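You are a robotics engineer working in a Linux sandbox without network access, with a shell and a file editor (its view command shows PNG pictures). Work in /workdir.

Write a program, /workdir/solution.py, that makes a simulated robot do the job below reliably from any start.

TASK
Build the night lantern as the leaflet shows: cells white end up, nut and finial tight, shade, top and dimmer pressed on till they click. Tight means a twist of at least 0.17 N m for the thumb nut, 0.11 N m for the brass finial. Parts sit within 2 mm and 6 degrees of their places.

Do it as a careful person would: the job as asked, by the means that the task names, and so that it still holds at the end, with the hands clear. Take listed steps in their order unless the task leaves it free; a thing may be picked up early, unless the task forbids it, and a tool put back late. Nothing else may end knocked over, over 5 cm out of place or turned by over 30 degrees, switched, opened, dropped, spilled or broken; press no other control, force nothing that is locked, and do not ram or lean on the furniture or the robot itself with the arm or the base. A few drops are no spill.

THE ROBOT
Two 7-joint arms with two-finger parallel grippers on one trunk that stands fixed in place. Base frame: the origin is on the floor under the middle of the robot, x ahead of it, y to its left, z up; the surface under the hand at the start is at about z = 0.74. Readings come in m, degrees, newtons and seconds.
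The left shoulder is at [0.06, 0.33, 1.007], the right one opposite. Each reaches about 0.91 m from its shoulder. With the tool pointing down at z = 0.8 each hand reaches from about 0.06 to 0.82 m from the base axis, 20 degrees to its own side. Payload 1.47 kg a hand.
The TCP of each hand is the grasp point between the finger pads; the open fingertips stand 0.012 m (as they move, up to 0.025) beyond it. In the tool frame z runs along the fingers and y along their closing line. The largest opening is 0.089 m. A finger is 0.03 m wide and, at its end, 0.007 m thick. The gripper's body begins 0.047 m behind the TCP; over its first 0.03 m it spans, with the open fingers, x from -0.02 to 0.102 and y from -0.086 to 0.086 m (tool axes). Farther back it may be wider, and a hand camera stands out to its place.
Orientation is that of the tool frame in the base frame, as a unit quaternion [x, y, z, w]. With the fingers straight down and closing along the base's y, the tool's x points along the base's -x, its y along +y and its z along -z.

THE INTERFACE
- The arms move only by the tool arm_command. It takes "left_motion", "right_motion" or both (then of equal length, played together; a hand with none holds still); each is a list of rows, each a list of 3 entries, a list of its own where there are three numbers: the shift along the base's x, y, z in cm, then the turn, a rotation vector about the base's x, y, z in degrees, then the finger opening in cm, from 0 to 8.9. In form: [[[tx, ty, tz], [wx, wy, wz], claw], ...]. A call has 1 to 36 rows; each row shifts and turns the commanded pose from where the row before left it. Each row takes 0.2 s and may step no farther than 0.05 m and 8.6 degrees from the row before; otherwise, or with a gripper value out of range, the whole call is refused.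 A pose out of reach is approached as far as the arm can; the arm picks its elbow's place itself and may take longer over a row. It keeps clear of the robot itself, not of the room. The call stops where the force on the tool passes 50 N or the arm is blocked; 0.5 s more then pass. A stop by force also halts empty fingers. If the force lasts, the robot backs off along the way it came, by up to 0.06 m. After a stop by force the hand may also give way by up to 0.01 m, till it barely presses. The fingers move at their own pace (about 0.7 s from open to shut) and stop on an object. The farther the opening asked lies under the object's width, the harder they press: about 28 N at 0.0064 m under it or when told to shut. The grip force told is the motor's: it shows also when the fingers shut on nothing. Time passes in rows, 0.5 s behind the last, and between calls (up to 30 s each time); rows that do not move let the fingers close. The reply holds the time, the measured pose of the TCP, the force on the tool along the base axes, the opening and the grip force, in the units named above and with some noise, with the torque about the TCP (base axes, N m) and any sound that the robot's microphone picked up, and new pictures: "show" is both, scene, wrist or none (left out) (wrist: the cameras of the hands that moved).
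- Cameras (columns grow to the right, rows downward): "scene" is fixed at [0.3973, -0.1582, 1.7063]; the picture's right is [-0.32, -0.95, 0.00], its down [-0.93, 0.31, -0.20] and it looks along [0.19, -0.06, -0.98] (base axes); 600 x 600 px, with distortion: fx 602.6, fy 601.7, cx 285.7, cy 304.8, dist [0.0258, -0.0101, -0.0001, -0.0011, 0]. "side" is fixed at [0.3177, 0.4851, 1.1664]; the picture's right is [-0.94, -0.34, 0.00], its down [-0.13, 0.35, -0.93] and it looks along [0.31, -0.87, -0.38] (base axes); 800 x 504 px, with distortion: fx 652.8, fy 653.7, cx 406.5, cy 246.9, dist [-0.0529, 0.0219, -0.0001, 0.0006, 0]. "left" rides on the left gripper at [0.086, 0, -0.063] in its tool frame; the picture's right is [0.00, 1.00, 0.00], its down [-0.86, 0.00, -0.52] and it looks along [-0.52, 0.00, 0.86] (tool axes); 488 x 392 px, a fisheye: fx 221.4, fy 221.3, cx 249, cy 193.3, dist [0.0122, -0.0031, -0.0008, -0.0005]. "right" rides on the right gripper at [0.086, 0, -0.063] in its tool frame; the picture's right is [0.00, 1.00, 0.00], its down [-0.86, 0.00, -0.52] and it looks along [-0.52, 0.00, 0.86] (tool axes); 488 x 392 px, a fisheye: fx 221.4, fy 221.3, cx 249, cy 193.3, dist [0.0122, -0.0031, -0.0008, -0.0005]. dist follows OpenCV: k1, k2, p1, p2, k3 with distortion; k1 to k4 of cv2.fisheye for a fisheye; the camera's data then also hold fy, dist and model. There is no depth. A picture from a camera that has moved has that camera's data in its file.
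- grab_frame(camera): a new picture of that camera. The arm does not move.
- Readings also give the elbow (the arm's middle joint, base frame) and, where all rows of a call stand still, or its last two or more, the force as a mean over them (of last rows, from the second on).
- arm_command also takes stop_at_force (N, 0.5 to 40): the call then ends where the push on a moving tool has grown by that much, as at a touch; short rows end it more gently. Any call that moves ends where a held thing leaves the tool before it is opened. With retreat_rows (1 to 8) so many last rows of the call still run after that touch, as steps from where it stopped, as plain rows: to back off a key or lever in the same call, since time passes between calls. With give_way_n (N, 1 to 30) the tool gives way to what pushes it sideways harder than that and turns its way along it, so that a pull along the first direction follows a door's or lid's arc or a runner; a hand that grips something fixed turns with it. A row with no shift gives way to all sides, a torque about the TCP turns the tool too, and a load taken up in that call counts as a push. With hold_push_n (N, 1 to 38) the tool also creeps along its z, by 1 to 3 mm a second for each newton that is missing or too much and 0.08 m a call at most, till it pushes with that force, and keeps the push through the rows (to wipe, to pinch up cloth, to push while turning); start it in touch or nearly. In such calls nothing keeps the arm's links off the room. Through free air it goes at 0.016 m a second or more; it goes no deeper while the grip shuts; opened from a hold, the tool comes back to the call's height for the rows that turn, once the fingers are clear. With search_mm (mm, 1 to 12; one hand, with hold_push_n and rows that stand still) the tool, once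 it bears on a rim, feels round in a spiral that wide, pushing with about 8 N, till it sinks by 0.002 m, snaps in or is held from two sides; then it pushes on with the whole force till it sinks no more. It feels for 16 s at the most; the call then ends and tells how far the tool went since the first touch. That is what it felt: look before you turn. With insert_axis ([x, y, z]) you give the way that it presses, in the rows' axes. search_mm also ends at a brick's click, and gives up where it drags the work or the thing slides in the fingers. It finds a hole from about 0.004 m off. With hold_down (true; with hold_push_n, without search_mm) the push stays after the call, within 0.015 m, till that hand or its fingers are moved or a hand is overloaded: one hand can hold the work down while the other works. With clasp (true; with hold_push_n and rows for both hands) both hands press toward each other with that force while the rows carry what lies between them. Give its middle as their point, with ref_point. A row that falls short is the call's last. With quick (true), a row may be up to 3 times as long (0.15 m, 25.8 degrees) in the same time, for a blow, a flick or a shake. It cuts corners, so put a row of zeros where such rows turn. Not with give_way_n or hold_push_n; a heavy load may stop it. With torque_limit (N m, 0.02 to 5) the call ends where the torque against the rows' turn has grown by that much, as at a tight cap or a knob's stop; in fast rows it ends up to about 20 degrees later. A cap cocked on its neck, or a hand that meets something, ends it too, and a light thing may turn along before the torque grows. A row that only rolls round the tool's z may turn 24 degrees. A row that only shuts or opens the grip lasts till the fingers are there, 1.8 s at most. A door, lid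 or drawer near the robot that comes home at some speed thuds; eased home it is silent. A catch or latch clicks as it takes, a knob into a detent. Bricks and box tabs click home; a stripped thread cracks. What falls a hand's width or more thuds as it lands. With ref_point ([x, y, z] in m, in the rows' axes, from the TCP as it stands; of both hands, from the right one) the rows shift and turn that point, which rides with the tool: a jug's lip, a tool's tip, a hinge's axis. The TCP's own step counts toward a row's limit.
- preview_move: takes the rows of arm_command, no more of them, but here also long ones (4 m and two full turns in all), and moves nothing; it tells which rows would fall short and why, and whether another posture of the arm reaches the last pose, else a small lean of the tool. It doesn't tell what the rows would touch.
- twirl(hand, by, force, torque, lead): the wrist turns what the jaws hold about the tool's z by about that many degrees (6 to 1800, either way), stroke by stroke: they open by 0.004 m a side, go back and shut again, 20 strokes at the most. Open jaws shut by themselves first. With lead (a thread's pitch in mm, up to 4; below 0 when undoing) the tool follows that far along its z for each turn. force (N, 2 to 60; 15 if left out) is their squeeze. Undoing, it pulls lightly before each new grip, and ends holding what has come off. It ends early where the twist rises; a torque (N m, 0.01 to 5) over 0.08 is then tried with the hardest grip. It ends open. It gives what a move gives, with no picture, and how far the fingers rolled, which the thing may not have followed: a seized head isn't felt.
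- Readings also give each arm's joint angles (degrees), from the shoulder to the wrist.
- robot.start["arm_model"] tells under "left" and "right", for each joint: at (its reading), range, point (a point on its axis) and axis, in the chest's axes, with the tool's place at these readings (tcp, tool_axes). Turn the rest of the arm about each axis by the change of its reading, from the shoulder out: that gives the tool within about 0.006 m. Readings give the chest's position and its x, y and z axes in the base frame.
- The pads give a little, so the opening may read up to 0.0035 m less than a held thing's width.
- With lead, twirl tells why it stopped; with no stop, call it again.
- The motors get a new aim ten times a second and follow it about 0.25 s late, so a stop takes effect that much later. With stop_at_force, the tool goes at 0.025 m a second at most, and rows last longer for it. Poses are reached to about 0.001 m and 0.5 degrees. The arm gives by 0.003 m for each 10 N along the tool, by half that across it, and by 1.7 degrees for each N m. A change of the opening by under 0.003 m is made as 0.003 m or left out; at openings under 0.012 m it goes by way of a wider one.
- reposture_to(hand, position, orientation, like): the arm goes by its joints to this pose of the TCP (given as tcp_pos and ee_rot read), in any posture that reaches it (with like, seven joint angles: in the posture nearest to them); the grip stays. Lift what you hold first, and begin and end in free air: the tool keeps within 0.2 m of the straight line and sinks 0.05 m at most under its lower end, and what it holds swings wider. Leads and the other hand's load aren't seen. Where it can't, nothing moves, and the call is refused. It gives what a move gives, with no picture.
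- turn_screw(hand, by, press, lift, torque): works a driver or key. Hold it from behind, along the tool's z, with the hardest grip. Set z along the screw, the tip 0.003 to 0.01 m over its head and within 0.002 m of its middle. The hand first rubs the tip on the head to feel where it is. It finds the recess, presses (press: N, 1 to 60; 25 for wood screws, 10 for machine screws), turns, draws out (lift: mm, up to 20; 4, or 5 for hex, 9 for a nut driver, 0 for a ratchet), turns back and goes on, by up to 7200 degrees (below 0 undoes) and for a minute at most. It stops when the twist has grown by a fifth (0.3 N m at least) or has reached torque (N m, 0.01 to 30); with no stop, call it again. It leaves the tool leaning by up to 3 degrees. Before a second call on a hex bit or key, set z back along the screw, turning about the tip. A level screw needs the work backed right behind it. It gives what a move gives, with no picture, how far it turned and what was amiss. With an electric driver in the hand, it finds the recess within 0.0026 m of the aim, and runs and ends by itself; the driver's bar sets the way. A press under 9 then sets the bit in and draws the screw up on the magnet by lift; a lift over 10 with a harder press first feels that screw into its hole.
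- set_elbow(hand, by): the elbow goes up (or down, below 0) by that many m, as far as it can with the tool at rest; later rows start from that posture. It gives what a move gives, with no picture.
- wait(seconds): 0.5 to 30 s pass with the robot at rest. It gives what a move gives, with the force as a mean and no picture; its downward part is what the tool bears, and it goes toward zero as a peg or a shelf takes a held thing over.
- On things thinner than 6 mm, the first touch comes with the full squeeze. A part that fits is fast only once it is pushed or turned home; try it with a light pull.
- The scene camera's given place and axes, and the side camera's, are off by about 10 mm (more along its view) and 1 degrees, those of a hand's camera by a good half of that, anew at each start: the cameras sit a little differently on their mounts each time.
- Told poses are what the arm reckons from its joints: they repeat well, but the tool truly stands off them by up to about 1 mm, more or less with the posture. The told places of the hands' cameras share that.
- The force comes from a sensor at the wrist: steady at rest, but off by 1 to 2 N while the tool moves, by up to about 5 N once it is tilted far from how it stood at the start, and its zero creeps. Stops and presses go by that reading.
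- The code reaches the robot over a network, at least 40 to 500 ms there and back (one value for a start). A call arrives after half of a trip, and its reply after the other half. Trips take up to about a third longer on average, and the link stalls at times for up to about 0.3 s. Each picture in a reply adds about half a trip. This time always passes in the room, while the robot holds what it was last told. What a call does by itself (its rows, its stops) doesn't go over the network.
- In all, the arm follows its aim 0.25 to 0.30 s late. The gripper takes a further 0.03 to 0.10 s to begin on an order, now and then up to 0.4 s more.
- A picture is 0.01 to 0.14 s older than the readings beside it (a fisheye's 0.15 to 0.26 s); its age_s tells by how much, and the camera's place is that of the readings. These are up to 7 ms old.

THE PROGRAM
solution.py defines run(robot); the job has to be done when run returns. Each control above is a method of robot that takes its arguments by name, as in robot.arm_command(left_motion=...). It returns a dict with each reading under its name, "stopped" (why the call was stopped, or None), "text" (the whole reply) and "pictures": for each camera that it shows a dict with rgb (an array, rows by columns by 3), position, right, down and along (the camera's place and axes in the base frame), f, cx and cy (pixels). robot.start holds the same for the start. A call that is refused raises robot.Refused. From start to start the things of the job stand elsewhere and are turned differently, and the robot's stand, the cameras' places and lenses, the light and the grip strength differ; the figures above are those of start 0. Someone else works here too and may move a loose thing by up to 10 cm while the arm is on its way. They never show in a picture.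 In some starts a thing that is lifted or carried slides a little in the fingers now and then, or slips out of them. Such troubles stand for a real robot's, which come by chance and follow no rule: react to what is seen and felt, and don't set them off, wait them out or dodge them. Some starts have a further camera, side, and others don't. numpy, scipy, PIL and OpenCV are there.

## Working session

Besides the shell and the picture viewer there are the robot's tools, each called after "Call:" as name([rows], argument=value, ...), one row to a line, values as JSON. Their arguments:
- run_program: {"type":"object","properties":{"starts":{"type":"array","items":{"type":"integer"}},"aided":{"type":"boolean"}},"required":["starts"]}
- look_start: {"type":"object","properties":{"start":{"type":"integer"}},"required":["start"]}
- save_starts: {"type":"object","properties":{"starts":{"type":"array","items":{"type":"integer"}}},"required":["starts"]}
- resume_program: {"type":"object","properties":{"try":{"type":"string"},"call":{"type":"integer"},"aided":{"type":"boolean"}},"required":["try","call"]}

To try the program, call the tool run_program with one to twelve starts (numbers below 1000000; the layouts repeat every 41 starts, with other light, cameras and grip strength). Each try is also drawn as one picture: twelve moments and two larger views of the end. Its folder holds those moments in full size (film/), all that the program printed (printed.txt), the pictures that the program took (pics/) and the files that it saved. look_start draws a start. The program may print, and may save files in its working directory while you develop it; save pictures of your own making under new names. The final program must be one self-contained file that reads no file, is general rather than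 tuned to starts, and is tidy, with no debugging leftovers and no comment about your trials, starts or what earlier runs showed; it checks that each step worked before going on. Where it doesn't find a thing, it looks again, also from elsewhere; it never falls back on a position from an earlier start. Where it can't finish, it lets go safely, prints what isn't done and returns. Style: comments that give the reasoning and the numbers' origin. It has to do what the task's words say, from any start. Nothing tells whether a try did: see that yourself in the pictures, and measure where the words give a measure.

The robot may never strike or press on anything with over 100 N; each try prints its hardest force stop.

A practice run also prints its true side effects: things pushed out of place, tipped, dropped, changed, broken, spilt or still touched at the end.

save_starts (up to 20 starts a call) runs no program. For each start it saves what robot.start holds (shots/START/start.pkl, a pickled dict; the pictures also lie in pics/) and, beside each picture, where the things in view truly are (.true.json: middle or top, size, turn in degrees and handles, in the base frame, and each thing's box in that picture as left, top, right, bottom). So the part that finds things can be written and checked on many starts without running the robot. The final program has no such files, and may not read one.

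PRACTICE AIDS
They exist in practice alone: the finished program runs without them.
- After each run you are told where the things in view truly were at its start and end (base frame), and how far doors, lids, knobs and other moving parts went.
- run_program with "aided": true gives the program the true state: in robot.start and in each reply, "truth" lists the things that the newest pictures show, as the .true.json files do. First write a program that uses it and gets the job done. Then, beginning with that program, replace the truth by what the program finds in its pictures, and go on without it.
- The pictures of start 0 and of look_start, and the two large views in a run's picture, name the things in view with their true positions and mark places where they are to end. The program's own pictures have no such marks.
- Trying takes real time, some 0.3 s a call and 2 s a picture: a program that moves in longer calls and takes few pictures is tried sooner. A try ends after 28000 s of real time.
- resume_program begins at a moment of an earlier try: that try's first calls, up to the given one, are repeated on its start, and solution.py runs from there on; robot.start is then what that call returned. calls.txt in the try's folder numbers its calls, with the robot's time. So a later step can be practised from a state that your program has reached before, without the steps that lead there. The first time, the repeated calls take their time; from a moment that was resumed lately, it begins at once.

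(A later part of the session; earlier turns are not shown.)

```bash
cd /workdir; cat src/l_build.py; cat dev/logger.py dev/devtail.py
```

```text
# Where to try when a part lands on a rim, in the tool's x and y (mm). The parts have 0.55 to
# 1 mm of play; the fingers centre them along y, so x comes first.
PECKS = [(0, 0), (0.8, 0), (-0.8, 0), (0, 0.8), (0, -0.8), (1.3, 0.7), (-1.3, -0.7), (1.3, -0.7), (-1.3, 0.7)]
TIGHT = {"nut": 0.17, "finial": 0.11}  # N m, as the task gives them
PITCH, TURNS = 1 * MM, 6  # of both threads
LOOSE = ("lower", "let fall")  # parts that only lie in their places
PATIENCE = 10  # troubles in a row with one part before the job is given up


class Builder:
    """Puts the lantern together; the right hand does the work."""

    def __init__(self, robot):
        self.room = Room()
        self.arm, left = Arm(robot, "right", self.room), Arm(robot, "left", self.room)
        self.arm.other, left.other = left, self.arm
        self.scout = Scout(self.arm, [arm.view_in(robot.start) for arm in (self.arm, left)])
        self.handler, self.helper = Handler(self.arm, self.scout), Helper(left)
        self.done = 0  # steps of the leaflet
        self.offered = False  # whether the next part has been brought over its place

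    @property
    def to_do(self):
        return [name for name, _ in STEPS[self.done:]]

    def missing(self, name):
        """Whether fewer such parts are known to be on the table than are still needed."""
        return sum(t.name == name for t in self.scout.loose) < self.to_do.count(name)

    def build(self):
        scout, room = self.scout, self.room
        troubles, look_round = 0, True
        while self.to_do and troubles < PATIENCE:
            name, at = STEPS[self.done]
            self.arm.retries = self.helper.arm.retries = troubles
            try:
                self.clear_hands()
                if look_round:
                    scout.survey(self.to_do, spread=(1.0, 1.0, 0.6, 1.25)[troubles % 4])
                    note("survey", len(scout.loose), len(self.to_do), self.arm.mount / MM)
                    look_round = False
                if len(scout.lantern) == 1 and not scout.easy(scout.foot.position):
                    self.handler.bring_closer(scout.foot)  # the hand could not work all round it there
                if not (self.offered and self.missing(name) and self.resume(name, at)):
                    self.mount(name, at)
                self.done, self.offered, troubles = self.done + 1, False, 0
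                room.tallest = SHAPES["shade"].height + 3 * MM  # the foot is no longer a loose thing
            except Trouble as trouble:
                print(f"{name}: {trouble}")
                troubles += 1
                look_round = look_round or isinstance(trouble, Astray) or troubles % 3 == 0
                if isinstance(trouble, Dropped):
                    scout.fallen.add(name)
                if self.offered:  # the part may be left on the lantern, as high as its rim
                    room.things = [t for t in room.things if t in scout.lantern or gap(t, scout.foot) > -0.01]
                    room.unsure = [Thing(name, scout.foot.placed(at * MM + UP * FITS[name].entry))]

    def clear_hands(self):
        """Get the hands empty and up to the height for travel, whatever they were doing."""
        arm = self.arm
        if arm.load is not None and arm.load.name != "foot" and gap(arm.carried(), self.scout.foot) < 0 and self.holds():
            self.room.things.remove(self.handler.let_go())  # pulling harder would lift the lantern
        if arm.load is None and arm.asked == 0:
            arm.grip(arm.opening + RELEASE)
        arm.rise()
        self.helper.leave()
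        if arm.load is not None:
            self.handler.set_down(arm.position)

    def withdraw(self):
        """Leave the hands empty and well clear of everything."""
        arm = self.arm
        with suppress(Trouble):
            self.clear_hands()
        with suppress(Trouble):
            self.helper.leave()
        with suppress(Trouble):
            if arm.load is not None:  # no good place was found for it: put it down where it is
                arm.rows(-UP * (self.height + 0.01), step=5 * MM, stop_at_force=3)
                self.handler.let_go()
                arm.rise()
        with suppress(Trouble):
            arm.travel(np.array([0.38, self.room.wall + 0.25, 1.05]), tool_axes(arm.side))

    def stances(self, name, at):
        """The (side, offset) pairs with which the fingers keep clear of what is on the lantern."""
        arm, foot = self.arm, self.scout.foot
        if name == "collar":  # the fingers end beside the dimmer, not on it
            pin = bearing(foot.rotation @ PIN)
            return [(side, 0.0) for side in arm.sides() if abs(wrap(side - pin, 180)) < 45]
        if FITS[name].finish == "screw":  # the last joint, which ends near 170 degrees, is wound back for a long turn
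            wrists = {side: joints[6] for side in arm.sides() for joints in islice(arm.postures(foot.position + UP * 0.15, tool_axes(side)), 1)}
            return [(side, 0.0) for side in sorted(wrists, key=lambda side: abs(wrists[side] + 110 - 35 * (arm.retries % 3)))]
        if not at.any():
            return [(side, 0.0) for side in arm.sides()]
        # Cells and dimmer are held near the fingers' inner edge, away from the other cells and the barrel.
        outward = bearing(foot.rotation @ at)
        offset, leeway = (7 * MM, (0, 8, -8)) if name == "cell" else (5 * MM, (0, 15, -15, 30, -30))
        return [(outward + flip + degrees, offset if flip else -offset) for flip in (0, 180) for degrees in leeway]

    def plan_stance(self, part, at, offset=None):
        """How the hand stands to hold the part at its place: side, offset, the place above and the joints there."""
        stances = [s for s in self.stances(part.name, at) if offset in (None, s[1])]
        poses = [Handler.grasp(part, side, offset=shift) for side, shift in stances]
        i, top, joints = self.arm.way_down(poses, FITS[part.name].width + FINGER_ROOM, self.scout.lantern + [part])
        return *stances[i], top, joints

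    def seated(self, name, at):
        """The part where it belongs. What guides it may itself stand a little off the foot's axis."""
        fit, scout = FITS[name], self.scout
        guide = next(t for t in scout.lantern if t.name == fit.onto)
        return Thing(name, np.r_[guide.placed(at * MM)[:2], TABLE_Z + fit.seat])

    def sight_lantern(self, name, at, side):
        scout, fit = self.scout, FITS[name]
        view = scout.sight(scout.foot, side, scout.foot.placed(at * MM + UP * fit.entry))
        guide = next(t for t in scout.lantern if t.name == fit.onto)
        if guide is not scout.foot:
            seen = guide.copy()
            contrast = refine(seen, [view], ON_TABLE, [t for t in scout.occluders if t is not guide])
            note("guide", (seen.position - guide.position)[:2] / MM, (seen.position - scout.foot.position)[:2] / MM, contrast)
            if contrast > SEEN:
                guide.position = seen.position
        return view

    def mount(self, name, at):
        """Fetch a part and put it on."""
        arm = self.arm
        note("MOUNT", name)
        part = self.find(name)
        self.offered, self.room.unsure = False, []
        _, offset, _, _ = self.plan_stance(self.seated(name, at), at)
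        self.fetch(part, offset)
        side, _, _, _ = self.plan_stance(self.seated(name, at), at, offset)
        self.sight_lantern(name, at, side)
        seat = self.seated(name, at)
        side, _, top, joints = self.plan_stance(seat, at, offset)
        self.offered = True
        self.approach(name, top, side, joints)
        self.enter(seat)
        self.finish(seat)

    def resume(self, name, at):
        """After a trouble the part may be on the lantern already; then finish it from there."""
        arm, scout, fit = self.arm, self.scout, FITS[name]
        side = self.stances(name, at)[0][0]
        views = [self.sight_lantern(name, at, side)]
        seat = self.seated(name, at)
        top = seat.position + UP * (fit.entry - fit.seat + seat.shape.height)
        views += [scout.view_from(top + heading(s) * 0.08 + UP * 0.12, [s]) for s in (side, side + 110)]
        part = seat.copy()
        snap(part, views, np.arange(-2 * MM, fit.entry - fit.seat + 4 * MM, MM)[:, None] * np.eye(6)[2], scout.lantern)
        snap(part, views, slides(4 * MM), scout.lantern)
        contrast, share = refine(part, views, np.eye(6)[:5], scout.lantern), coat_share(part, views, scout.lantern)
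        note("on lantern", name, (part.position - seat.position) / MM, part.tilt, contrast, share)
        self.room.unsure = []
        # The part scores 0.12 and more, those below it up to 0.11; it is ever likelier here while the table does not show it.
        if contrast * share ** 0.5 < max(0.08, 0.17 - 0.02 * arm.retries):
            return False
        if fit.finish in LOOSE and np.linalg.norm(part.position - seat.position) < 2.5 * MM:
            scout.lantern.append(seat)
            self.room.things.append(seat)
            return True
        self.room.things.append(part)
        side, offset, top, joints = self.plan_stance(part, at)
        arm.spread(fit.width + FINGER_ROOM)
        self.approach(name, top, side, joints)
        self.handler.take(part, Handler.grasp(part, side, offset=offset)[0])
        if not self.is_in(seat):
            raise Trouble("it lies on the rim")
        self.finish(seat)
        return True

    def approach(self, name, above, side, joints):
        self.arm.travel(above, tool_axes(side), joints)
        if name == "finial":
            self.helper.hold(self.scout.lantern[-1])

    def finish(self, seat):
        """Take a part that has entered home, and let go of it."""
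        arm, finish = self.arm, FITS[seat.name].finish
        {"lower": self.lower, "let fall": self.lower, "press": self.press, "screw": self.screw}[finish](seat)
        part = self.handler.let_go()
        part.position, part.rotation = seat.position, seat.rotation
        arm.rise()
        self.helper.leave()
        if finish in LOOSE:  # the others have clicked or got tight
            self.inspect(part)
        elif self.room.clicks < self.clicks_due(seat):
            raise Trouble("a snap fit has sprung")
        self.scout.lantern.append(part)

    def find(self, name):
        scout = self.scout
        if self.missing(name):
            return scout.hunt(name, scout.search.hints(name))
        return min((t for t in scout.loose if t.name == name), key=lambda t: np.linalg.norm(t.position - self.arm.model.shoulder))

    def fetch(self, part, offset):
        """Take a part with the hand upright, standing it up or bringing it closer first where need be."""
        handler = self.handler
        for _ in range(4):  # from upside down it takes two turns, and it may topple again
            if part.tilt > 5:
                part = handler.stand_up(part)
                continue
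            try:
                handler.plan_grasp(part, (0,), offset)
            except NoWay:
                part = handler.bring_closer(part)
            else:
                return handler.pick(part, offset=offset)
        raise Trouble("it cannot be taken upright")

    @property
    def height(self):
        """The load's underside above the table."""
        return self.arm.carried().position[2] - TABLE_Z

    def bring(self, point, **options):
        """Move the load's underside to a point."""
        return self.arm.move(point - self.arm.aim_axes @ self.arm.load.position, **options)

    def enter(self, seat):
        """Get the load past the rim that it has to clear."""
        arm, fit = self.arm, FITS[seat.name]
        if not (self.handler.check_load() and fit.lowest < arm.load.position[2] - tip_reach(fit.width) < fit.highest):
            raise Trouble("it has slid in the fingers")
        entry, axes = seat.position + UP * (fit.entry - fit.seat), arm.aim_axes
        for x, y in PECKS:
            place = entry + axes @ [x * MM, y * MM, 0]
            if self.bring(place + UP * 0.005, stop_at_force=3)["stopped"]:
                raise Trouble("it met something on the way down")
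            if self.bring(place - UP * 0.005, step=1 * MM, stop_at_force=2.5)["stopped"]:
                if seat.name == "dimmer" and not self.is_in(seat):
                    arm.rows(still=6, hold_push_n=8, search_mm=3)  # this push would tip a wider or taller part in the fingers
                else:
                    arm.rows(still=3, hold_push_n=3)  # a chamfer may still draw it in
            note("peck", x, y, (arm.carried().position - entry) / MM, arm.force)
            if self.is_in(seat):
                return
            arm.go(arm.aim + UP * (fit.entry + 0.007 - self.height), axes)
        if seat.name == "dimmer" and seat.name in self.scout.fallen:  # it looks the same upside down, so that is what it is
            arm.load.move(np.r_[0, 0, 0, np.pi, 0, 0])
        raise Trouble("it does not go in")

    def is_in(self, seat):
        """Whether the load has sunk past its rim or, if it has a thread, whether that holds."""
        fit = FITS[seat.name]
        if fit.finish != "screw":
            return self.height < fit.entry - 0.002
        self.stroke(seat, 165, hold_push_n=4, torque_limit=0.1)  # a thread that has only just caught comes off at a pull
        return self.holds()

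    def holds(self):
        """Whether the load resists a pull of 3.5 N; the foot weighs 8.6 N."""
        arm, before = self.arm, self.height
        for _ in range(20):  # the arm springs by 0.7 mm for each newton, and it may be pushing still
            arm.rows(UP * 1.5 * MM, still=2)
            if self.height > before + 2 * MM or arm.force[2] < -3.5:
                break
        note("pull", (self.height - before) / MM, self.height / MM, arm.force)
        return self.height < before + 2 * MM

    def lower(self, seat):
        arm, fit = self.arm, FITS[seat.name]
        # Over the collar's seat the palm would meet the post, so the collar falls the last 5 mm.
        end = fit.seat + 0.005 if fit.finish == "let fall" else fit.seat
        arm.rows(UP * (end - self.height - (0.003 if fit.finish == "lower" else 0)), step=3 * MM, stop_at_force=4)
        note("lowered", self.height / MM - end / MM, arm.force)
        if self.height > end + 0.006:  # less may be a slide in the fingers; the look afterwards tells
            raise Trouble("it stopped short of its seat")

    def clicks_due(self, seat):
        return sum(FITS[t.name].finish == "press" for t in self.scout.lantern + [seat])

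    def press(self, seat):
        """Push ever harder until every snap fit up to this part has clicked, also one that has sprung again."""
        room, due = self.room, self.clicks_due(seat)
        arm = self.helper.arm if seat.name == "finial" else self.arm  # the finial would slide in the fingers
        for force in (12, 18, 24, 30):
            if room.clicks < due:
                arm.rows(still=6, hold_push_n=force, insert_axis=[0, 0, -1])
                note("press", force, self.height / MM - FITS[seat.name].seat / MM, arm.force, room.clicks)
        if room.clicks < due and not self.holds():  # two clicks may have sounded as one
            raise Trouble("it did not click")
        room.clicks = due

    def screw(self, seat):
        """Run it down in long strokes, then tighten it slowly."""
        left, turned = min(self.height - FITS[seat.name].seat, TURNS * PITCH), 0.0
        while True:
            self.regrip(seat, max(0, left - PITCH * turned / 360))
            reply, degrees = self.stroke(seat, 315, hold_push_n=4, torque_limit=0.1)
            turned += degrees
            note("stroke", degrees, turned, self.height / MM, reply["right_moment"], reply["stopped"])
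            if reply["stopped"]:
                break
            if turned > 1.5 * TURNS * 360:
                raise Trouble("it turns without getting tight")
        if not (self.tighten(seat, 1.4) or self.tighten(seat, 1.25)):
            raise Trouble("it does not get tight")

    def tighten(self, seat, margin):
        """Turn by 4 degrees at a time; returns whether the wrist has felt the margin times the twist asked.

        Part of that twist may be rubbing, so it goes on for 30 degrees more, or up to twice the twist asked.
        The foot's own weight keeps it from turning along. A harder push would slide the fingers down."""
        arm = self.arm
        zero, twists, felt = self.regrip(seat, 0), [0.0], [0.0]
        for _ in range(int(min(160, arm.roll_room(1, arm.load_width, self.scout.lantern)) / 4)):
            self.press(seat)
            arm.rows(swing=arm.aim_axes[:, 2] * np.radians(4), still=1, hold_push_n=2)
            note("twist", arm.twist - zero, arm.opening / MM, self.height / MM, arm.force)
            twists.append((arm.twist - zero) / TIGHT[seat.name])
            felt.append(np.mean(twists[-2:]))  # single readings scatter by 0.03 N m
            if felt[-1] > 2 or max(felt[:-7], default=0) > margin:
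                break
        return max(felt) > margin

    def stroke(self, seat, most, **options):
        """Turn the load clockwise. The jolt of a thread catching can spring the shade, which would then turn along."""
        arm = self.arm
        self.press(seat)
        room = arm.roll_room(1, arm.load_width, self.scout.lantern)
        if not room:
            raise NoWay("the wrist has no room to turn")
        reply, degrees = arm.roll(min(most, room), **options)
        self.press(seat)
        return reply, degrees

    def regrip(self, seat, height):
        """Let go, turn the hand back and take hold again; steps of 45 degrees land on the nut's flats.

        The thread has drawn the hand toward its axis, so the hand stays over the place where it let go.
        Returns the twist that the wrist reads with the fingers free."""
        arm, part = self.arm, self.handler.let_go()
        part.position[2], part.rotation = seat.position[2] + height, seat.rotation
        arm.go(*Handler.grasp(part, arm.side))
        back = arm.roll_room(-1, arm.asked, self.scout.lantern + [part]) // 45 * 45
        if back:
            arm.roll(-back)
            arm.go(*Handler.grasp(part, arm.side))
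        zero = arm.twist
        self.handler.close_on(part)
        return zero

    def inspect(self, part):
        """Look whether a part that has been let go lies in its place."""
        rise, contrast = shift_along(part, self.arm.look(), UP, [t for t in self.room.things if t is not part])
        if contrast < SEEN or rise > 3 * MM:
            raise Trouble("it does not lie in its place")


def run(robot):
    builder = Builder(robot)
    try:
        builder.build()
    except Trouble as trouble:
        print(trouble)
    finally:
        builder.withdraw()
    print(f"Not done: {', '.join(builder.to_do)}." if builder.to_do else "The lantern is built.")


import pickle, traceback, time as _time
class Logged:
    """dev only: records calls and replies"""
    def __init__(self, robot):
        self._robot, self.start, self.Refused, self.log = robot, robot.start, robot.Refused, []
        self.truth = robot.start.get('truth'); self.last = robot.start
    def __getattr__(self, name):
        def call(**kw):
            try: r = getattr(self._robot, name)(**kw)
            except self.Refused as e:
                self.log.append((name, kw, str(e))); raise
            self.log.append((name, kw, r))
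            if r.get('truth'): self.truth = r['truth']
            if 'time_s' in r: self.last = r
            return r
        return call
    def save(self):
        pickle.dump((self.start, self.log), open('log.pkl', 'wb'))

np.set_printoptions(precision=2,suppress=True,linewidth=200)
_R=[None]; _tags=[]
def note(*a):
    r=_R[0]
    if r is None: return
    f=lambda x: round(float(x),2) if isinstance(x,(float,np.floating)) else [f(y) for y in x] if isinstance(x,(list,tuple)) else x[:40] if isinstance(x,str) else x
    _tags.append((' '.join(str(x) for x in a[:2] if isinstance(x,str)),len(r.log)))
    with open('notes.txt','a') as o: print(len(r.log),round(r.last['time_s']),*[f(x) for x in a],file=o)
_print=print
def print(*a,**k):
    if not k: note('PRINT',*[str(x)[i:i+40] for x in a for i in range(0,len(str(x)),40)])
    _print(*a,**k)
_run=run if 'run' in globals() else job
def run(robot):
    robot=_R[0]=Logged(robot)
    try: _run(robot)
    except Exception: traceback.print_exc(); open('notes.txt','a').write(traceback.format_exc())
    robot.save(); pickle.dump(_tags,open('tags.pkl','wb'))
```

Call:
run_program(starts=[41,55,111,47,58,66,62,42])

```text
start 41: the program ran to its end; ended at 834 s after 428 calls; force stops 0; side effects: none; picture: runs/030_start41/film.png
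truly, at the start (base frame, m): lantern foot middle [0.614, -0.27, 0.783], turned -105.0 degrees; green cell middle [0.458, -0.032, 0.765], turned 168.0 degrees; green cell middle [0.757, -0.073, 0.765], turned 27.0 degrees; green cell middle [0.714, -0.406, 0.765], turned 47.0 degrees; battery barrel middle [0.415, -0.163, 0.766], turned 163.0 degrees; brass collar middle [0.628, -0.132, 0.746], turned 92.0 degrees; light plate middle [0.528, -0.086, 0.747], turned 132.0 degrees; amber filter middle [0.596, -0.414, 0.757], turned -159.0 degrees; thumb nut middle [0.491, -0.322, 0.748], turned 175.0 degrees; lantern shade middle [0.677, -0.465, 0.766], turned 4.0 degrees; lantern top middle [0.754, -0.3, 0.753], turned 81.0 degrees; brass finial middle [0.438, -0.298, 0.754], turned 63.0 degrees; dimmer cap middle [0.753, -0.19, 0.747], turned -52.0 degrees; anchor winch middle [0.525, 0.115, 0.747], turned -90.0 degrees; foremast middle [0.625, 0.115, 0.771], turned -90.0 degrees; deck crane middle [0.525, 0.2, 0.755], turned -90.0 degrees
truly, at the end (base frame, m): lantern foot middle [0.614, -0.27, 0.783], turned -106.0 degrees; green cell middle [0.625, -0.273, 0.781], turned -57.0 degrees; green cell middle [0.605, -0.279, 0.781], turned 176.0 degrees; green cell middle [0.61, -0.259, 0.781], turned 167.0 degrees; battery barrel middle [0.614, -0.271, 0.782], turned 160.0 degrees; brass collar middle [0.613, -0.271, 0.762], turned 121.0 degrees; light plate middle [0.614, -0.27, 0.815], turned 127.0 degrees; amber filter middle [0.615, -0.27, 0.834], turned -159.0 degrees; thumb nut middle [0.614, -0.27, 0.825], turned -76.0 degrees; lantern shade middle [0.614, -0.27, 0.843], turned 4.0 degrees; lantern top middle [0.614, -0.27, 0.876], turned 81.0 degrees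; brass finial middle [0.614, -0.27, 0.895], turned 62.0 degrees; dimmer cap middle [0.572, -0.259, 0.764], turned 149.0 degrees; model hull middle [0.615, 0.356, 0.802], turned -90.0 degrees; crane tower middle [0.525, 0.28, 0.755], turned -90.0 degrees; deck crane middle [0.525, 0.2, 0.755], turned -90.0 degrees
The lantern is built.

start 55: the program ran to its end; ended at 877 s after 500 calls; force stops 0; side effects: none; picture: runs/030_start55/film.png
truly, at the start (base frame, m): lantern foot middle [0.665, -0.298, 0.783], turned -94.0 degrees; green cell middle [0.762, 0.049, 0.765], turned 176.0 degrees; green cell middle [0.651, -0.096, 0.765], turned -176.0 degrees; green cell middle [0.476, -0.259, 0.765], turned -125.0 degrees; battery barrel middle [0.505, 0.019, 0.766], turned -175.0 degrees; brass collar middle [0.68, 0.034, 0.746], turned -116.0 degrees; light plate middle [0.409, 0.032, 0.747], turned -139.0 degrees; amber filter middle [0.537, -0.052, 0.757], turned -114.0 degrees; thumb nut middle [0.562, -0.216, 0.748], turned 173.0 degrees; lantern shade middle [0.442, -0.116, 0.766], turned -14.0 degrees; lantern top middle [0.523, -0.326, 0.753], turned 155.0 degrees; brass finial middle [0.37, -0.312, 0.754], turned -163.0 degrees; dimmer cap middle [0.526, -0.106, 0.747], turned 66.0 degrees; anchor winch middle [0.475, 0.165, 0.747], turned -90.0 degrees; foremast middle [0.575, 0.165, 0.771], turned -90.0 degrees; deck crane middle [0.475, 0.25, 0.755], turned -90.0 degrees
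truly, at the end (base frame, m): lantern foot middle [0.664, -0.298, 0.783], turned -95.0 degrees; green cell middle [0.656, -0.307, 0.781], turned 35.0 degrees; green cell middle [0.658, -0.287, 0.781], turned -60.0 degrees; green cell middle [0.675, -0.298, 0.781], turned 22.0 degrees; battery barrel middle [0.664, -0.298, 0.782], turned -177.0 degrees; brass collar middle [0.663, -0.298, 0.762], turned 85.0 degrees; light plate middle [0.663, -0.298, 0.815], turned -144.0 degrees; amber filter middle [0.663, -0.298, 0.834], turned -115.0 degrees; thumb nut middle [0.664, -0.298, 0.825], turned 149.0 degrees; lantern shade middle [0.663, -0.298, 0.843], turned -18.0 degrees; lantern top middle [0.663, -0.298, 0.876], turned 155.0 degrees; brass finial middle [0.663, -0.298, 0.895], turned -134.0 degrees; dimmer cap middle [0.621, -0.294, 0.764], turned 14.0 degrees; model hull middle [0.565, 0.406, 0.802], turned -90.0 degrees; crane tower middle [0.475, 0.33, 0.755], turned -90.0 degrees; deck crane middle [0.475, 0.25, 0.755], turned -90.0 degrees
collar: the fingers met something at the collar
collar: the collar slipped out of the fingers
The lantern is built.

start 111: the program ran to its end; ended at 1857 s after 826 calls; force stops 0; side effects: none; picture: runs/030_start111/film.png
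truly, at the start (base frame, m): lantern foot middle [0.681, -0.341, 0.783], turned -106.0 degrees; green cell middle [0.536, 0.134, 0.765], turned -7.0 degrees; green cell middle [0.515, -0.07, 0.765], turned 110.0 degrees; green cell middle [0.638, -0.199, 0.765], turned 116.0 degrees; battery barrel middle [0.392, 0.001, 0.766], turned 88.0 degrees; brass collar middle [0.643, 0.154, 0.746], turned -90.0 degrees; light plate middle [0.614, -0.141, 0.747], turned -91.0 degrees; amber filter middle [0.615, -0.052, 0.757], turned 67.0 degrees; thumb nut middle [0.409, -0.399, 0.748], turned 10.0 degrees; lantern shade middle [0.4, -0.147, 0.766], turned 177.0 degrees; lantern top middle [0.477, -0.359, 0.753], turned 93.0 degrees; brass finial middle [0.553, -0.212, 0.754], turned -168.0 degrees; dimmer cap middle [0.693, 0.04, 0.747], turned 97.0 degrees; anchor winch middle [0.475, 0.165, 0.747], turned -90.0 degrees; foremast middle [0.575, 0.165, 0.771], turned -90.0 degrees; deck crane middle [0.475, 0.25, 0.755], turned -90.0 degrees
truly, at the end (base frame, m): lantern foot middle [0.655, -0.315, 0.783], turned 90.0 degrees; green cell middle [0.661, -0.305, 0.781], turned 105.0 degrees; green cell middle [0.643, -0.315, 0.781], turned -71.0 degrees; green cell middle [0.661, -0.324, 0.782], turned -169.0 degrees; battery barrel middle [0.651, -0.313, 0.788], turned 90.0 degrees; brass collar middle [0.655, -0.315, 0.762], turned 155.0 degrees; light plate middle [0.644, -0.309, 0.826], turned -87.0 degrees; amber filter middle [0.622, -0.07, 0.757], turned 70.0 degrees; thumb nut middle [0.569, -0.265, 0.748], turned -41.0 degrees; lantern shade middle [0.4, -0.147, 0.766], turned 177.0 degrees; lantern top middle [0.477, -0.359, 0.753], turned 93.0 degrees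; brass finial middle [0.553, -0.212, 0.754], turned -168.0 degrees; dimmer cap middle [0.698, -0.315, 0.764], turned 35.0 degrees; model hull middle [0.565, 0.406, 0.802], turned -90.0 degrees; crane tower middle [0.475, 0.33, 0.755], turned -90.0 degrees; deck crane middle [0.475, 0.25, 0.755], turned -90.0 degrees
cell: the foot slipped out of the fingers
collar: the collar slipped out of the fingers
collar: the collar slipped out of the fingers
collar: it has slid in the fingers
plate: the plate slipped out of the fingers
plate: the fingers did not close on the plate
plate: the plate is not to be seen
plate: the plate is not to be seen
nut: it met something on the way down
nut: the nut slipped out of the fingers
nut: the nut slipped out of the fingers
nut: the fingers did not close on the nut
nut: the fingers did not close on the nut
nut: the fingers did not close on the nut
nut: the fingers did not close on the nut
nut: the fingers did not close on the nut
nut: the fingers did not close on the nut
nut: the fingers did not close on the nut
Not done: nut, filter, shade, top, finial.

start 47: the program ran to its end; ended at 766 s after 434 calls; force stops 0; side effects: none; picture: runs/030_start47/film.png
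truly, at the start (base frame, m): lantern foot middle [0.625, -0.485, 0.783], turned -136.0 degrees; green cell middle [0.639, -0.114, 0.765], turned 41.0 degrees; green cell middle [0.481, -0.136, 0.765], turned -102.0 degrees; green cell middle [0.566, -0.238, 0.765], turned -34.0 degrees; battery barrel middle [0.61, 0.03, 0.766], turned 133.0 degrees; brass collar middle [0.641, -0.267, 0.746], turned 49.0 degrees; light plate middle [0.733, -0.084, 0.747], turned -135.0 degrees; amber filter middle [0.48, -0.073, 0.757], turned 83.0 degrees; thumb nut middle [0.346, -0.287, 0.748], turned 99.0 degrees; lantern shade middle [0.545, -0.167, 0.766], turned -59.0 degrees; lantern top middle [0.369, -0.344, 0.753], turned -89.0 degrees; brass finial middle [0.5, -0.276, 0.754], turned -65.0 degrees; dimmer cap middle [0.551, -0.362, 0.747], turned 0.0 degrees; anchor winch middle [0.475, 0.115, 0.747], turned -90.0 degrees; foremast middle [0.575, 0.115, 0.771], turned -90.0 degrees; deck crane middle [0.475, 0.2, 0.755], turned -90.0 degrees
truly, at the end (base frame, m): lantern foot middle [0.467, -0.413, 0.783], turned -51.0 degrees; green cell middle [0.469, -0.425, 0.781], turned 158.0 degrees; green cell middle [0.476, -0.405, 0.781], turned 120.0 degrees; green cell middle [0.456, -0.409, 0.781], turned 79.0 degrees; battery barrel middle [0.467, -0.412, 0.782], turned 127.0 degrees; brass collar middle [0.466, -0.412, 0.762], turned 46.0 degrees; light plate middle [0.467, -0.413, 0.815], turned -137.0 degrees; amber filter middle [0.467, -0.413, 0.834], turned 38.0 degrees; thumb nut middle [0.467, -0.413, 0.825], turned 126.0 degrees; lantern shade middle [0.467, -0.413, 0.843], turned -58.0 degrees; lantern top middle [0.467, -0.413, 0.876], turned 1.0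 degrees; brass finial middle [0.467, -0.413, 0.895], turned 176.0 degrees; dimmer cap middle [0.434, -0.44, 0.764], turned -79.0 degrees; model hull middle [0.565, 0.356, 0.802], turned -90.0 degrees; crane tower middle [0.475, 0.28, 0.755], turned -90.0 degrees; deck crane middle [0.475, 0.2, 0.755], turned -90.0 degrees
The lantern is built.

start 58: the program ran to its end; ended at 882 s after 457 calls; force stops 0; side effects: none; picture: runs/030_start58/film.png
truly, at the start (base frame, m): lantern foot middle [0.429, -0.186, 0.783], turned -84.0 degrees; green cell middle [0.607, -0.074, 0.765], turned 164.0 degrees; green cell middle [0.498, -0.062, 0.765], turned -128.0 degrees; green cell middle [0.545, -0.516, 0.765], turned -18.0 degrees; battery barrel middle [0.585, -0.275, 0.766], turned -17.0 degrees; brass collar middle [0.756, -0.103, 0.746], turned 53.0 degrees; light plate middle [0.606, -0.439, 0.747], turned -7.0 degrees; amber filter middle [0.495, -0.31, 0.757], turned 175.0 degrees; thumb nut middle [0.547, -0.365, 0.748], turned -175.0 degrees; lantern shade middle [0.761, -0.445, 0.766], turned -6.0 degrees; lantern top middle [0.438, -0.479, 0.753], turned -136.0 degrees; brass finial middle [0.5, -0.414, 0.754], turned -84.0 degrees; dimmer cap middle [0.66, -0.271, 0.747], turned 81.0 degrees; anchor winch middle [0.525, 0.115, 0.747], turned -90.0 degrees; foremast middle [0.625, 0.115, 0.771], turned -90.0 degrees; deck crane middle [0.525, 0.2, 0.755], turned -90.0 degrees
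truly, at the end (base frame, m): lantern foot middle [0.425, -0.185, 0.783], turned -88.0 degrees; green cell middle [0.419, -0.196, 0.781], turned -75.0 degrees; green cell middle [0.437, -0.185, 0.781], turned 26.0 degrees; green cell middle [0.419, -0.176, 0.781], turned 6.0 degrees; battery barrel middle [0.425, -0.185, 0.782], turned -21.0 degrees; brass collar middle [0.424, -0.185, 0.762], turned 67.0 degrees; light plate middle [0.425, -0.186, 0.815], turned -11.0 degrees; amber filter middle [0.425, -0.187, 0.834], turned 176.0 degrees; thumb nut middle [0.425, -0.185, 0.825], turned -88.0 degrees; lantern shade middle [0.425, -0.186, 0.843], turned -6.0 degrees; lantern top middle [0.425, -0.186, 0.876], turned -166.0 degrees; brass finial middle [0.425, -0.186, 0.895], turned -172.0 degrees; dimmer cap middle [0.382, -0.187, 0.764], turned 20.0 degrees; model hull middle [0.615, 0.356, 0.802], turned -90.0 degrees; crane tower middle [0.525, 0.28, 0.755], turned -90.0 degrees; deck crane middle [0.525, 0.2, 0.755], turned -90.0 degrees
top: it has slid in the fingers
The lantern is built.

start 66: the program ran to its end; ended at 873 s after 431 calls; force stops 0; side effects: none; picture: runs/030_start66/film.png
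truly, at the start (base frame, m): lantern foot middle [0.751, -0.303, 0.783], turned -83.0 degrees; green cell middle [0.4, -0.17, 0.765], turned 65.0 degrees; green cell middle [0.537, -0.015, 0.765], turned -120.0 degrees; green cell middle [0.588, -0.151, 0.765], turned -78.0 degrees; battery barrel middle [0.631, 0.03, 0.766], turned 50.0 degrees; brass collar middle [0.618, -0.225, 0.746], turned -86.0 degrees; light plate middle [0.441, -0.095, 0.747], turned 95.0 degrees; amber filter middle [0.491, -0.46, 0.757], turned -111.0 degrees; thumb nut middle [0.608, -0.375, 0.748], turned -141.0 degrees; lantern shade middle [0.636, -0.464, 0.766], turned 140.0 degrees; lantern top middle [0.505, -0.344, 0.753], turned 5.0 degrees; brass finial middle [0.598, -0.32, 0.754], turned -135.0 degrees; dimmer cap middle [0.524, -0.078, 0.747], turned -166.0 degrees; anchor winch middle [0.525, 0.115, 0.747], turned -90.0 degrees; foremast middle [0.625, 0.115, 0.771], turned -90.0 degrees; deck crane middle [0.525, 0.2, 0.755], turned -90.0 degrees
truly, at the end (base frame, m): lantern foot middle [0.656, -0.081, 0.783], turned -93.0 degrees; green cell middle [0.668, -0.082, 0.781], turned -27.0 degrees; green cell middle [0.65, -0.091, 0.781], turned -17.0 degrees; green cell middle [0.65, -0.07, 0.781], turned 26.0 degrees; battery barrel middle [0.656, -0.081, 0.782], turned 38.0 degrees; brass collar middle [0.656, -0.081, 0.762], turned -141.0 degrees; light plate middle [0.657, -0.081, 0.815], turned 81.0 degrees; amber filter middle [0.657, -0.081, 0.834], turned -110.0 degrees; thumb nut middle [0.656, -0.081, 0.825], turned -29.0 degrees; lantern shade middle [0.657, -0.081, 0.843], turned 140.0 degrees; lantern top middle [0.657, -0.081, 0.876], turned 4.0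 degrees; brass finial middle [0.657, -0.081, 0.895], turned -121.0 degrees; dimmer cap middle [0.613, -0.079, 0.764], turned 70.0 degrees; model hull middle [0.615, 0.356, 0.802], turned -90.0 degrees; crane tower middle [0.525, 0.28, 0.755], turned -90.0 degrees; deck crane middle [0.525, 0.2, 0.755], turned -90.0 degrees
The lantern is built.

start 62: the program ran to its end; ended at 763 s after 432 calls; force stops 0; side effects: none; picture: runs/030_start62/film.png
truly, at the start (base frame, m): lantern foot middle [0.665, -0.158, 0.783], turned -85.0 degrees; green cell middle [0.602, 0.066, 0.765], turned 79.0 degrees; green cell middle [0.662, 0.025, 0.765], turned -34.0 degrees; green cell middle [0.633, -0.257, 0.765], turned -23.0 degrees; battery barrel middle [0.796, -0.148, 0.766], turned 73.0 degrees; brass collar middle [0.75, 0.074, 0.746], turned -89.0 degrees; light plate middle [0.475, 0.037, 0.747], turned 107.0 degrees; amber filter middle [0.582, -0.04, 0.757], turned -95.0 degrees; thumb nut middle [0.569, -0.294, 0.748], turned -7.0 degrees; lantern shade middle [0.671, -0.351, 0.766], turned -109.0 degrees; lantern top middle [0.741, -0.268, 0.753], turned -120.0 degrees; brass finial middle [0.597, -0.418, 0.754], turned 172.0 degrees; dimmer cap middle [0.548, -0.224, 0.747], turned -3.0 degrees; anchor winch middle [0.575, 0.165, 0.747], turned -90.0 degrees; deck crane middle [0.575, 0.25, 0.755], turned -90.0 degrees; foremast middle [0.675, 0.165, 0.771], turned -90.0 degrees
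truly, at the end (base frame, m): lantern foot middle [0.664, -0.156, 0.783], turned -87.0 degrees; green cell middle [0.658, -0.147, 0.781], turned -157.0 degrees; green cell middle [0.659, -0.168, 0.781], turned 88.0 degrees; green cell middle [0.677, -0.156, 0.781], turned 131.0 degrees; battery barrel middle [0.664, -0.156, 0.782], turned 71.0 degrees; brass collar middle [0.664, -0.156, 0.762], turned -91.0 degrees; light plate middle [0.665, -0.156, 0.815], turned 105.0 degrees; amber filter middle [0.665, -0.156, 0.834], turned -95.0 degrees; thumb nut middle [0.664, -0.156, 0.825], turned 23.0 degrees; lantern shade middle [0.665, -0.156, 0.843], turned -110.0 degrees; lantern top middle [0.665, -0.156, 0.876], turned -120.0 degrees; brass finial middle [0.665, -0.156, 0.895], turned -53.0 degrees; dimmer cap middle [0.621, -0.159, 0.764], turned -154.0 degrees; crane tower middle [0.575, 0.33, 0.755], turned -90.0 degrees; model hull middle [0.665, 0.406, 0.802], turned -90.0 degrees; deck crane middle [0.575, 0.25, 0.755], turned -90.0 degrees
The lantern is built.

start 42: the program ran to its end; ended at 966 s after 545 calls; force stops 0; side effects: none; picture: runs/030_start42/film.png
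truly, at the start (base frame, m): lantern foot middle [0.568, -0.217, 0.783], turned -13.0 degrees; green cell middle [0.57, 0.076, 0.765], turned -38.0 degrees; green cell middle [0.455, -0.087, 0.765], turned -30.0 degrees; green cell middle [0.452, -0.255, 0.765], turned 130.0 degrees; battery barrel middle [0.686, 0.003, 0.766], turned 4.0 degrees; brass collar middle [0.734, 0.125, 0.746], turned -38.0 degrees; light plate middle [0.739, -0.099, 0.747], turned -78.0 degrees; amber filter middle [0.545, -0.048, 0.757], turned 87.0 degrees; thumb nut middle [0.669, -0.253, 0.748], turned -108.0 degrees; lantern shade middle [0.583, -0.362, 0.766], turned 101.0 degrees; lantern top middle [0.737, -0.388, 0.753], turned -148.0 degrees; brass finial middle [0.422, -0.168, 0.754], turned -33.0 degrees; dimmer cap middle [0.747, -0.232, 0.747], turned -27.0 degrees; anchor winch middle [0.525, 0.165, 0.747], turned -90.0 degrees; deck crane middle [0.525, 0.25, 0.755], turned -90.0 degrees; foremast middle [0.625, 0.165, 0.771], turned -90.0 degrees
truly, at the end (base frame, m): lantern foot middle [0.566, -0.218, 0.783], turned -18.0 degrees; green cell middle [0.574, -0.227, 0.781], turned 110.0 degrees; green cell middle [0.57, -0.206, 0.781], turned 12.0 degrees; green cell middle [0.554, -0.22, 0.781], turned -83.0 degrees; battery barrel middle [0.566, -0.217, 0.782], turned -2.0 degrees; brass collar middle [0.567, -0.217, 0.762], turned 120.0 degrees; light plate middle [0.566, -0.217, 0.815], turned -86.0 degrees; amber filter middle [0.566, -0.218, 0.834], turned 86.0 degrees; thumb nut middle [0.566, -0.218, 0.825], turned -63.0 degrees; lantern shade middle [0.566, -0.217, 0.843], turned 101.0 degrees; lantern top middle [0.566, -0.217, 0.876], turned -148.0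 degrees; brass finial middle [0.566, -0.217, 0.895], turned 57.0 degrees; dimmer cap middle [0.553, -0.259, 0.764], turned -87.0 degrees; crane tower middle [0.525, 0.33, 0.755], turned -90.0 degrees; model hull middle [0.615, 0.406, 0.802], turned -90.0 degrees; deck crane middle [0.525, 0.25, 0.755], turned -90.0 degrees
cell: it has slid in the fingers
collar: the collar slipped out of the fingers
collar: it has slid in the fingers
The lantern is built.
```

```bash
cd /workdir; for s in 41 55 47 58 66 62 42; do echo == $s; grep -E "twist|left at|left holds|MOUNT (nut|finial)|press" runs/030_start$s/notes.txt | awk '{ if ($3=="twist") printf "%s ", $4; else {printf "\n%s\n", $0} }'; echo; done | grep -v '^$'
```

```text
== 41
129 274 press 12 0.83 [-5.7  1.2 11.8] 0
130 276 press 18 -0.96 [-8.1  1.5 17. ] 1
172 361 MOUNT nut
0.06 0.05 0.08 0.08 0.09 0.07 0.1 0.1 0.13 0.1 0.13 0.13 0.16 0.16 0.16 0.16 0.16 0.2 0.19 0.2 0.21 0.26 0.25 0.31 0.27 0.24 0.22 0.18 0.16 0.11 
314 616 press 12 0.5 [-4.5  1.  12.1] 1
315 618 press 18 0.3 [-5.   1.  17.1] 1
316 620 press 24 -2.6 [-10.8   0.9  22.5] 2
334 653 press 12 -0.4 [-5.8  0.8 11.7] 3
337 658 MOUNT finial
352 689 left at [ 610.7 -256.5  870.5] [-0.2  0.7  1.7] [ 25.8  58.   21.9  73.1 110.   35.2  36.2]
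353 692 left holds [-1.21  0.24  0.05] [-0.04 -0.3  -0.15] [-1.5  0.3  1.7] 49.7
0.17 0.11 0.18 0.2 0.2 0.28 
== 55
132 248 press 12 0.86 [-6.2  1.1 13.4] 0
133 250 press 18 -0.33 [-8.1  1.7 17.2] 1
252 487 MOUNT nut
0.09 0.08 0.1 0.09 0.12 0.09 0.12 0.11 0.11 0.14 0.12 0.15 0.14 0.15 0.15 0.18 0.21 0.24 0.24 0.29 0.33 0.28 0.24 0.24 0.19 0.22 
389 691 press 12 1.11 [-2.7  0.4 12.1] 1
390 693 press 18 -0.19 [-6.9  1.2 17.1] 2
408 719 press 12 -0.4 [-5.8  1.3 12.2] 3
411 722 MOUNT finial
426 751 left at [ 658.7 -283.4  870.3] [-0.9  0.5 -1. ] [ 32.7  70.1  16.2  50.5 101.1  33.2  51.3]
427 754 left holds [-0.49  0.26  0.15] [-0.04 -0.18 -0.03] [-0.9  0.6 -0.8] 49.6
0.09 0.17 0.21 0.17 0.23 0.29 
== 47
140 284 press 12 0.86 [-3.6  2.1 11.1] 0
141 286 press 18 -0.14 [-6.   4.1 18.7] 1
181 350 MOUNT nut
0.07 0.07 0.09 0.1 0.12 0.09 0.12 0.11 0.12 0.12 0.15 0.14 0.18 0.16 0.17 0.14 0.22 0.22 0.25 0.24 0.3 0.24 0.26 0.34 0.33 0.25 0.21 
320 564 press 12 0.6 [-4.7  2.4 11.4] 1
321 566 press 18 -0.4 [-7.1  4.6 17.5] 2
343 604 press 12 -0.2 [-4.4  2.  11.6] 3
346 608 MOUNT finial
361 638 left at [ 466.8 -398.8  870.9] [ 0.2  1.1 -0.4] [ 44.2  64.   19.   61.6 105.1  33.8  44.2]
362 641 left holds [-0.72  0.11  0.45] [-0.08 -0.04 -0.25] [ 0.1  1.  -0.5] 49.6
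0.15 0.18 0.19 0.19 0.24 0.28 
== 58
129 286 press 12 0.88 [-3.7  0.1 11. ] 1
182 378 MOUNT nut
0.08 0.11 0.11 0.16 0.23 0.25 0.27 0.3 0.3 0.29 0.28 0.28 0.25 
319 616 press 12 1.7 [-1.6  0.8 11.3] 1
320 618 press 18 0.4 [-6.6  1.6 18.6] 2
367 710 press 12 -0.1 [-3.3  1.7 12.9] 3
370 714 MOUNT finial
384 746 left at [ 423.2 -171.9  870.3] [-0.1 -0.8 -0.7] [  2.4  36.2  42.4 120.8 121.8  43.   11.1]
385 749 left holds [ 0.26  0.52 -0.05] [ 0.11  0.01 -0.06] [-0.2 -0.5 -0.9] 49.1
0.15 0.2 0.2 0.17 0.2 0.26 
== 66
135 298 press 12 -0.47 [-5.2 -1.  12.5] 0
136 300 press 18 -1.55 [-7.3 -1.2 15.9] 1
177 380 MOUNT nut
0.05 0.05 0.07 0.08 0.07 0.08 0.08 0.1 0.08 0.1 0.12 0.11 0.12 0.12 0.14 0.14 0.16 0.15 0.19 0.17 0.21 0.26 0.25 0.24 0.29 0.26 0.29 0.27 0.25 0.29 
317 645 press 12 1.0 [-1.9 -0.9 11. ] 1
318 647 press 18 0.9 [-4.5 -1.6 17.9] 1
319 649 press 24 -0.6 [-10.1  -2.5  24.3] 2
337 682 press 12 -0.4 [-3.8 -1.5 11.1] 3
340 686 MOUNT finial
355 720 left at [650.2 -67.4 871. ] [-1.2  1.1 -0.6] [  0.6  44.1  29.  100.1 118.8  40.4  21.4]
356 723 left holds [0.29 0.99 0.15] [ 0.02 -0.13 -0.08] [-0.5  1.5 -0.3] 49.7
0.14 0.14 0.2 0.17 0.25 0.23 
== 62
134 253 press 12 1.19 [-6.6 -0.2 12.4] 0
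135 255 press 18 -0.18 [-7.  -0.2 16. ] 1
195 354 MOUNT nut
0.09 0.09 0.1 0.21 0.21 0.22 0.26 0.34 0.33 0.35 0.26 0.25 0.2 0.12 
321 565 press 12 0.8 [-4.5  0.6 12.7] 1
322 567 press 18 -0.4 [-7.6  0.9 17.4] 2
341 598 press 12 0.2 [-4.4  1.5 11.9] 3
344 601 MOUNT finial
359 631 left at [ 659.3 -142.6  869.9] [ 0.5 -2.6  1.1] [ 12.1  51.1  24.8  86.2 115.6  37.2  28.5]
360 634 left holds [-0.38  0.03 -0.45] [-0.    0.23 -0.01] [ 0.1 -2.5  1.2] 49.6
0.17 0.17 0.18 0.17 0.28 
== 42
135 266 press 12 0.91 [-4.6  0.8 12.5] 0
136 268 press 18 -0.29 [-7.7  1.  16.8] 1
283 549 MOUNT nut
0.07 0.07 0.07 0.08 0.09 0.09 0.09 0.19 0.1 0.15 0.12 0.1 0.06 0.06 0.02 -0.05 0.1 0.13 0.13 0.13 0.17 0.17 0.16 0.19 0.24 0.24 0.22 0.25 0.24 0.31 0.26 0.26 0.19 
430 767 press 12 0.6 [-1.9  1.2 11.2] 1
431 769 press 18 0.1 [-3.2  1.5 17.4] 1
432 771 press 24 -2.4 [-6.8  2.1 22.5] 2
450 800 press 12 -0.1 [-5.   1.7 12.8] 3
453 803 MOUNT finial
468 831 left at [ 562.1 -203.7  870.6] [-0.4 -0.4  0.8] [ 16.6  46.8  27.1  94.6 117.8  39.   24. ]
469 834 left holds [0.56 0.82 0.05] [ 0.17 -0.06  0.11] [-0.1  0.   1.2] 49.6
0.15 0.18 0.18 0.2 0.2 0.24 0.27 
```

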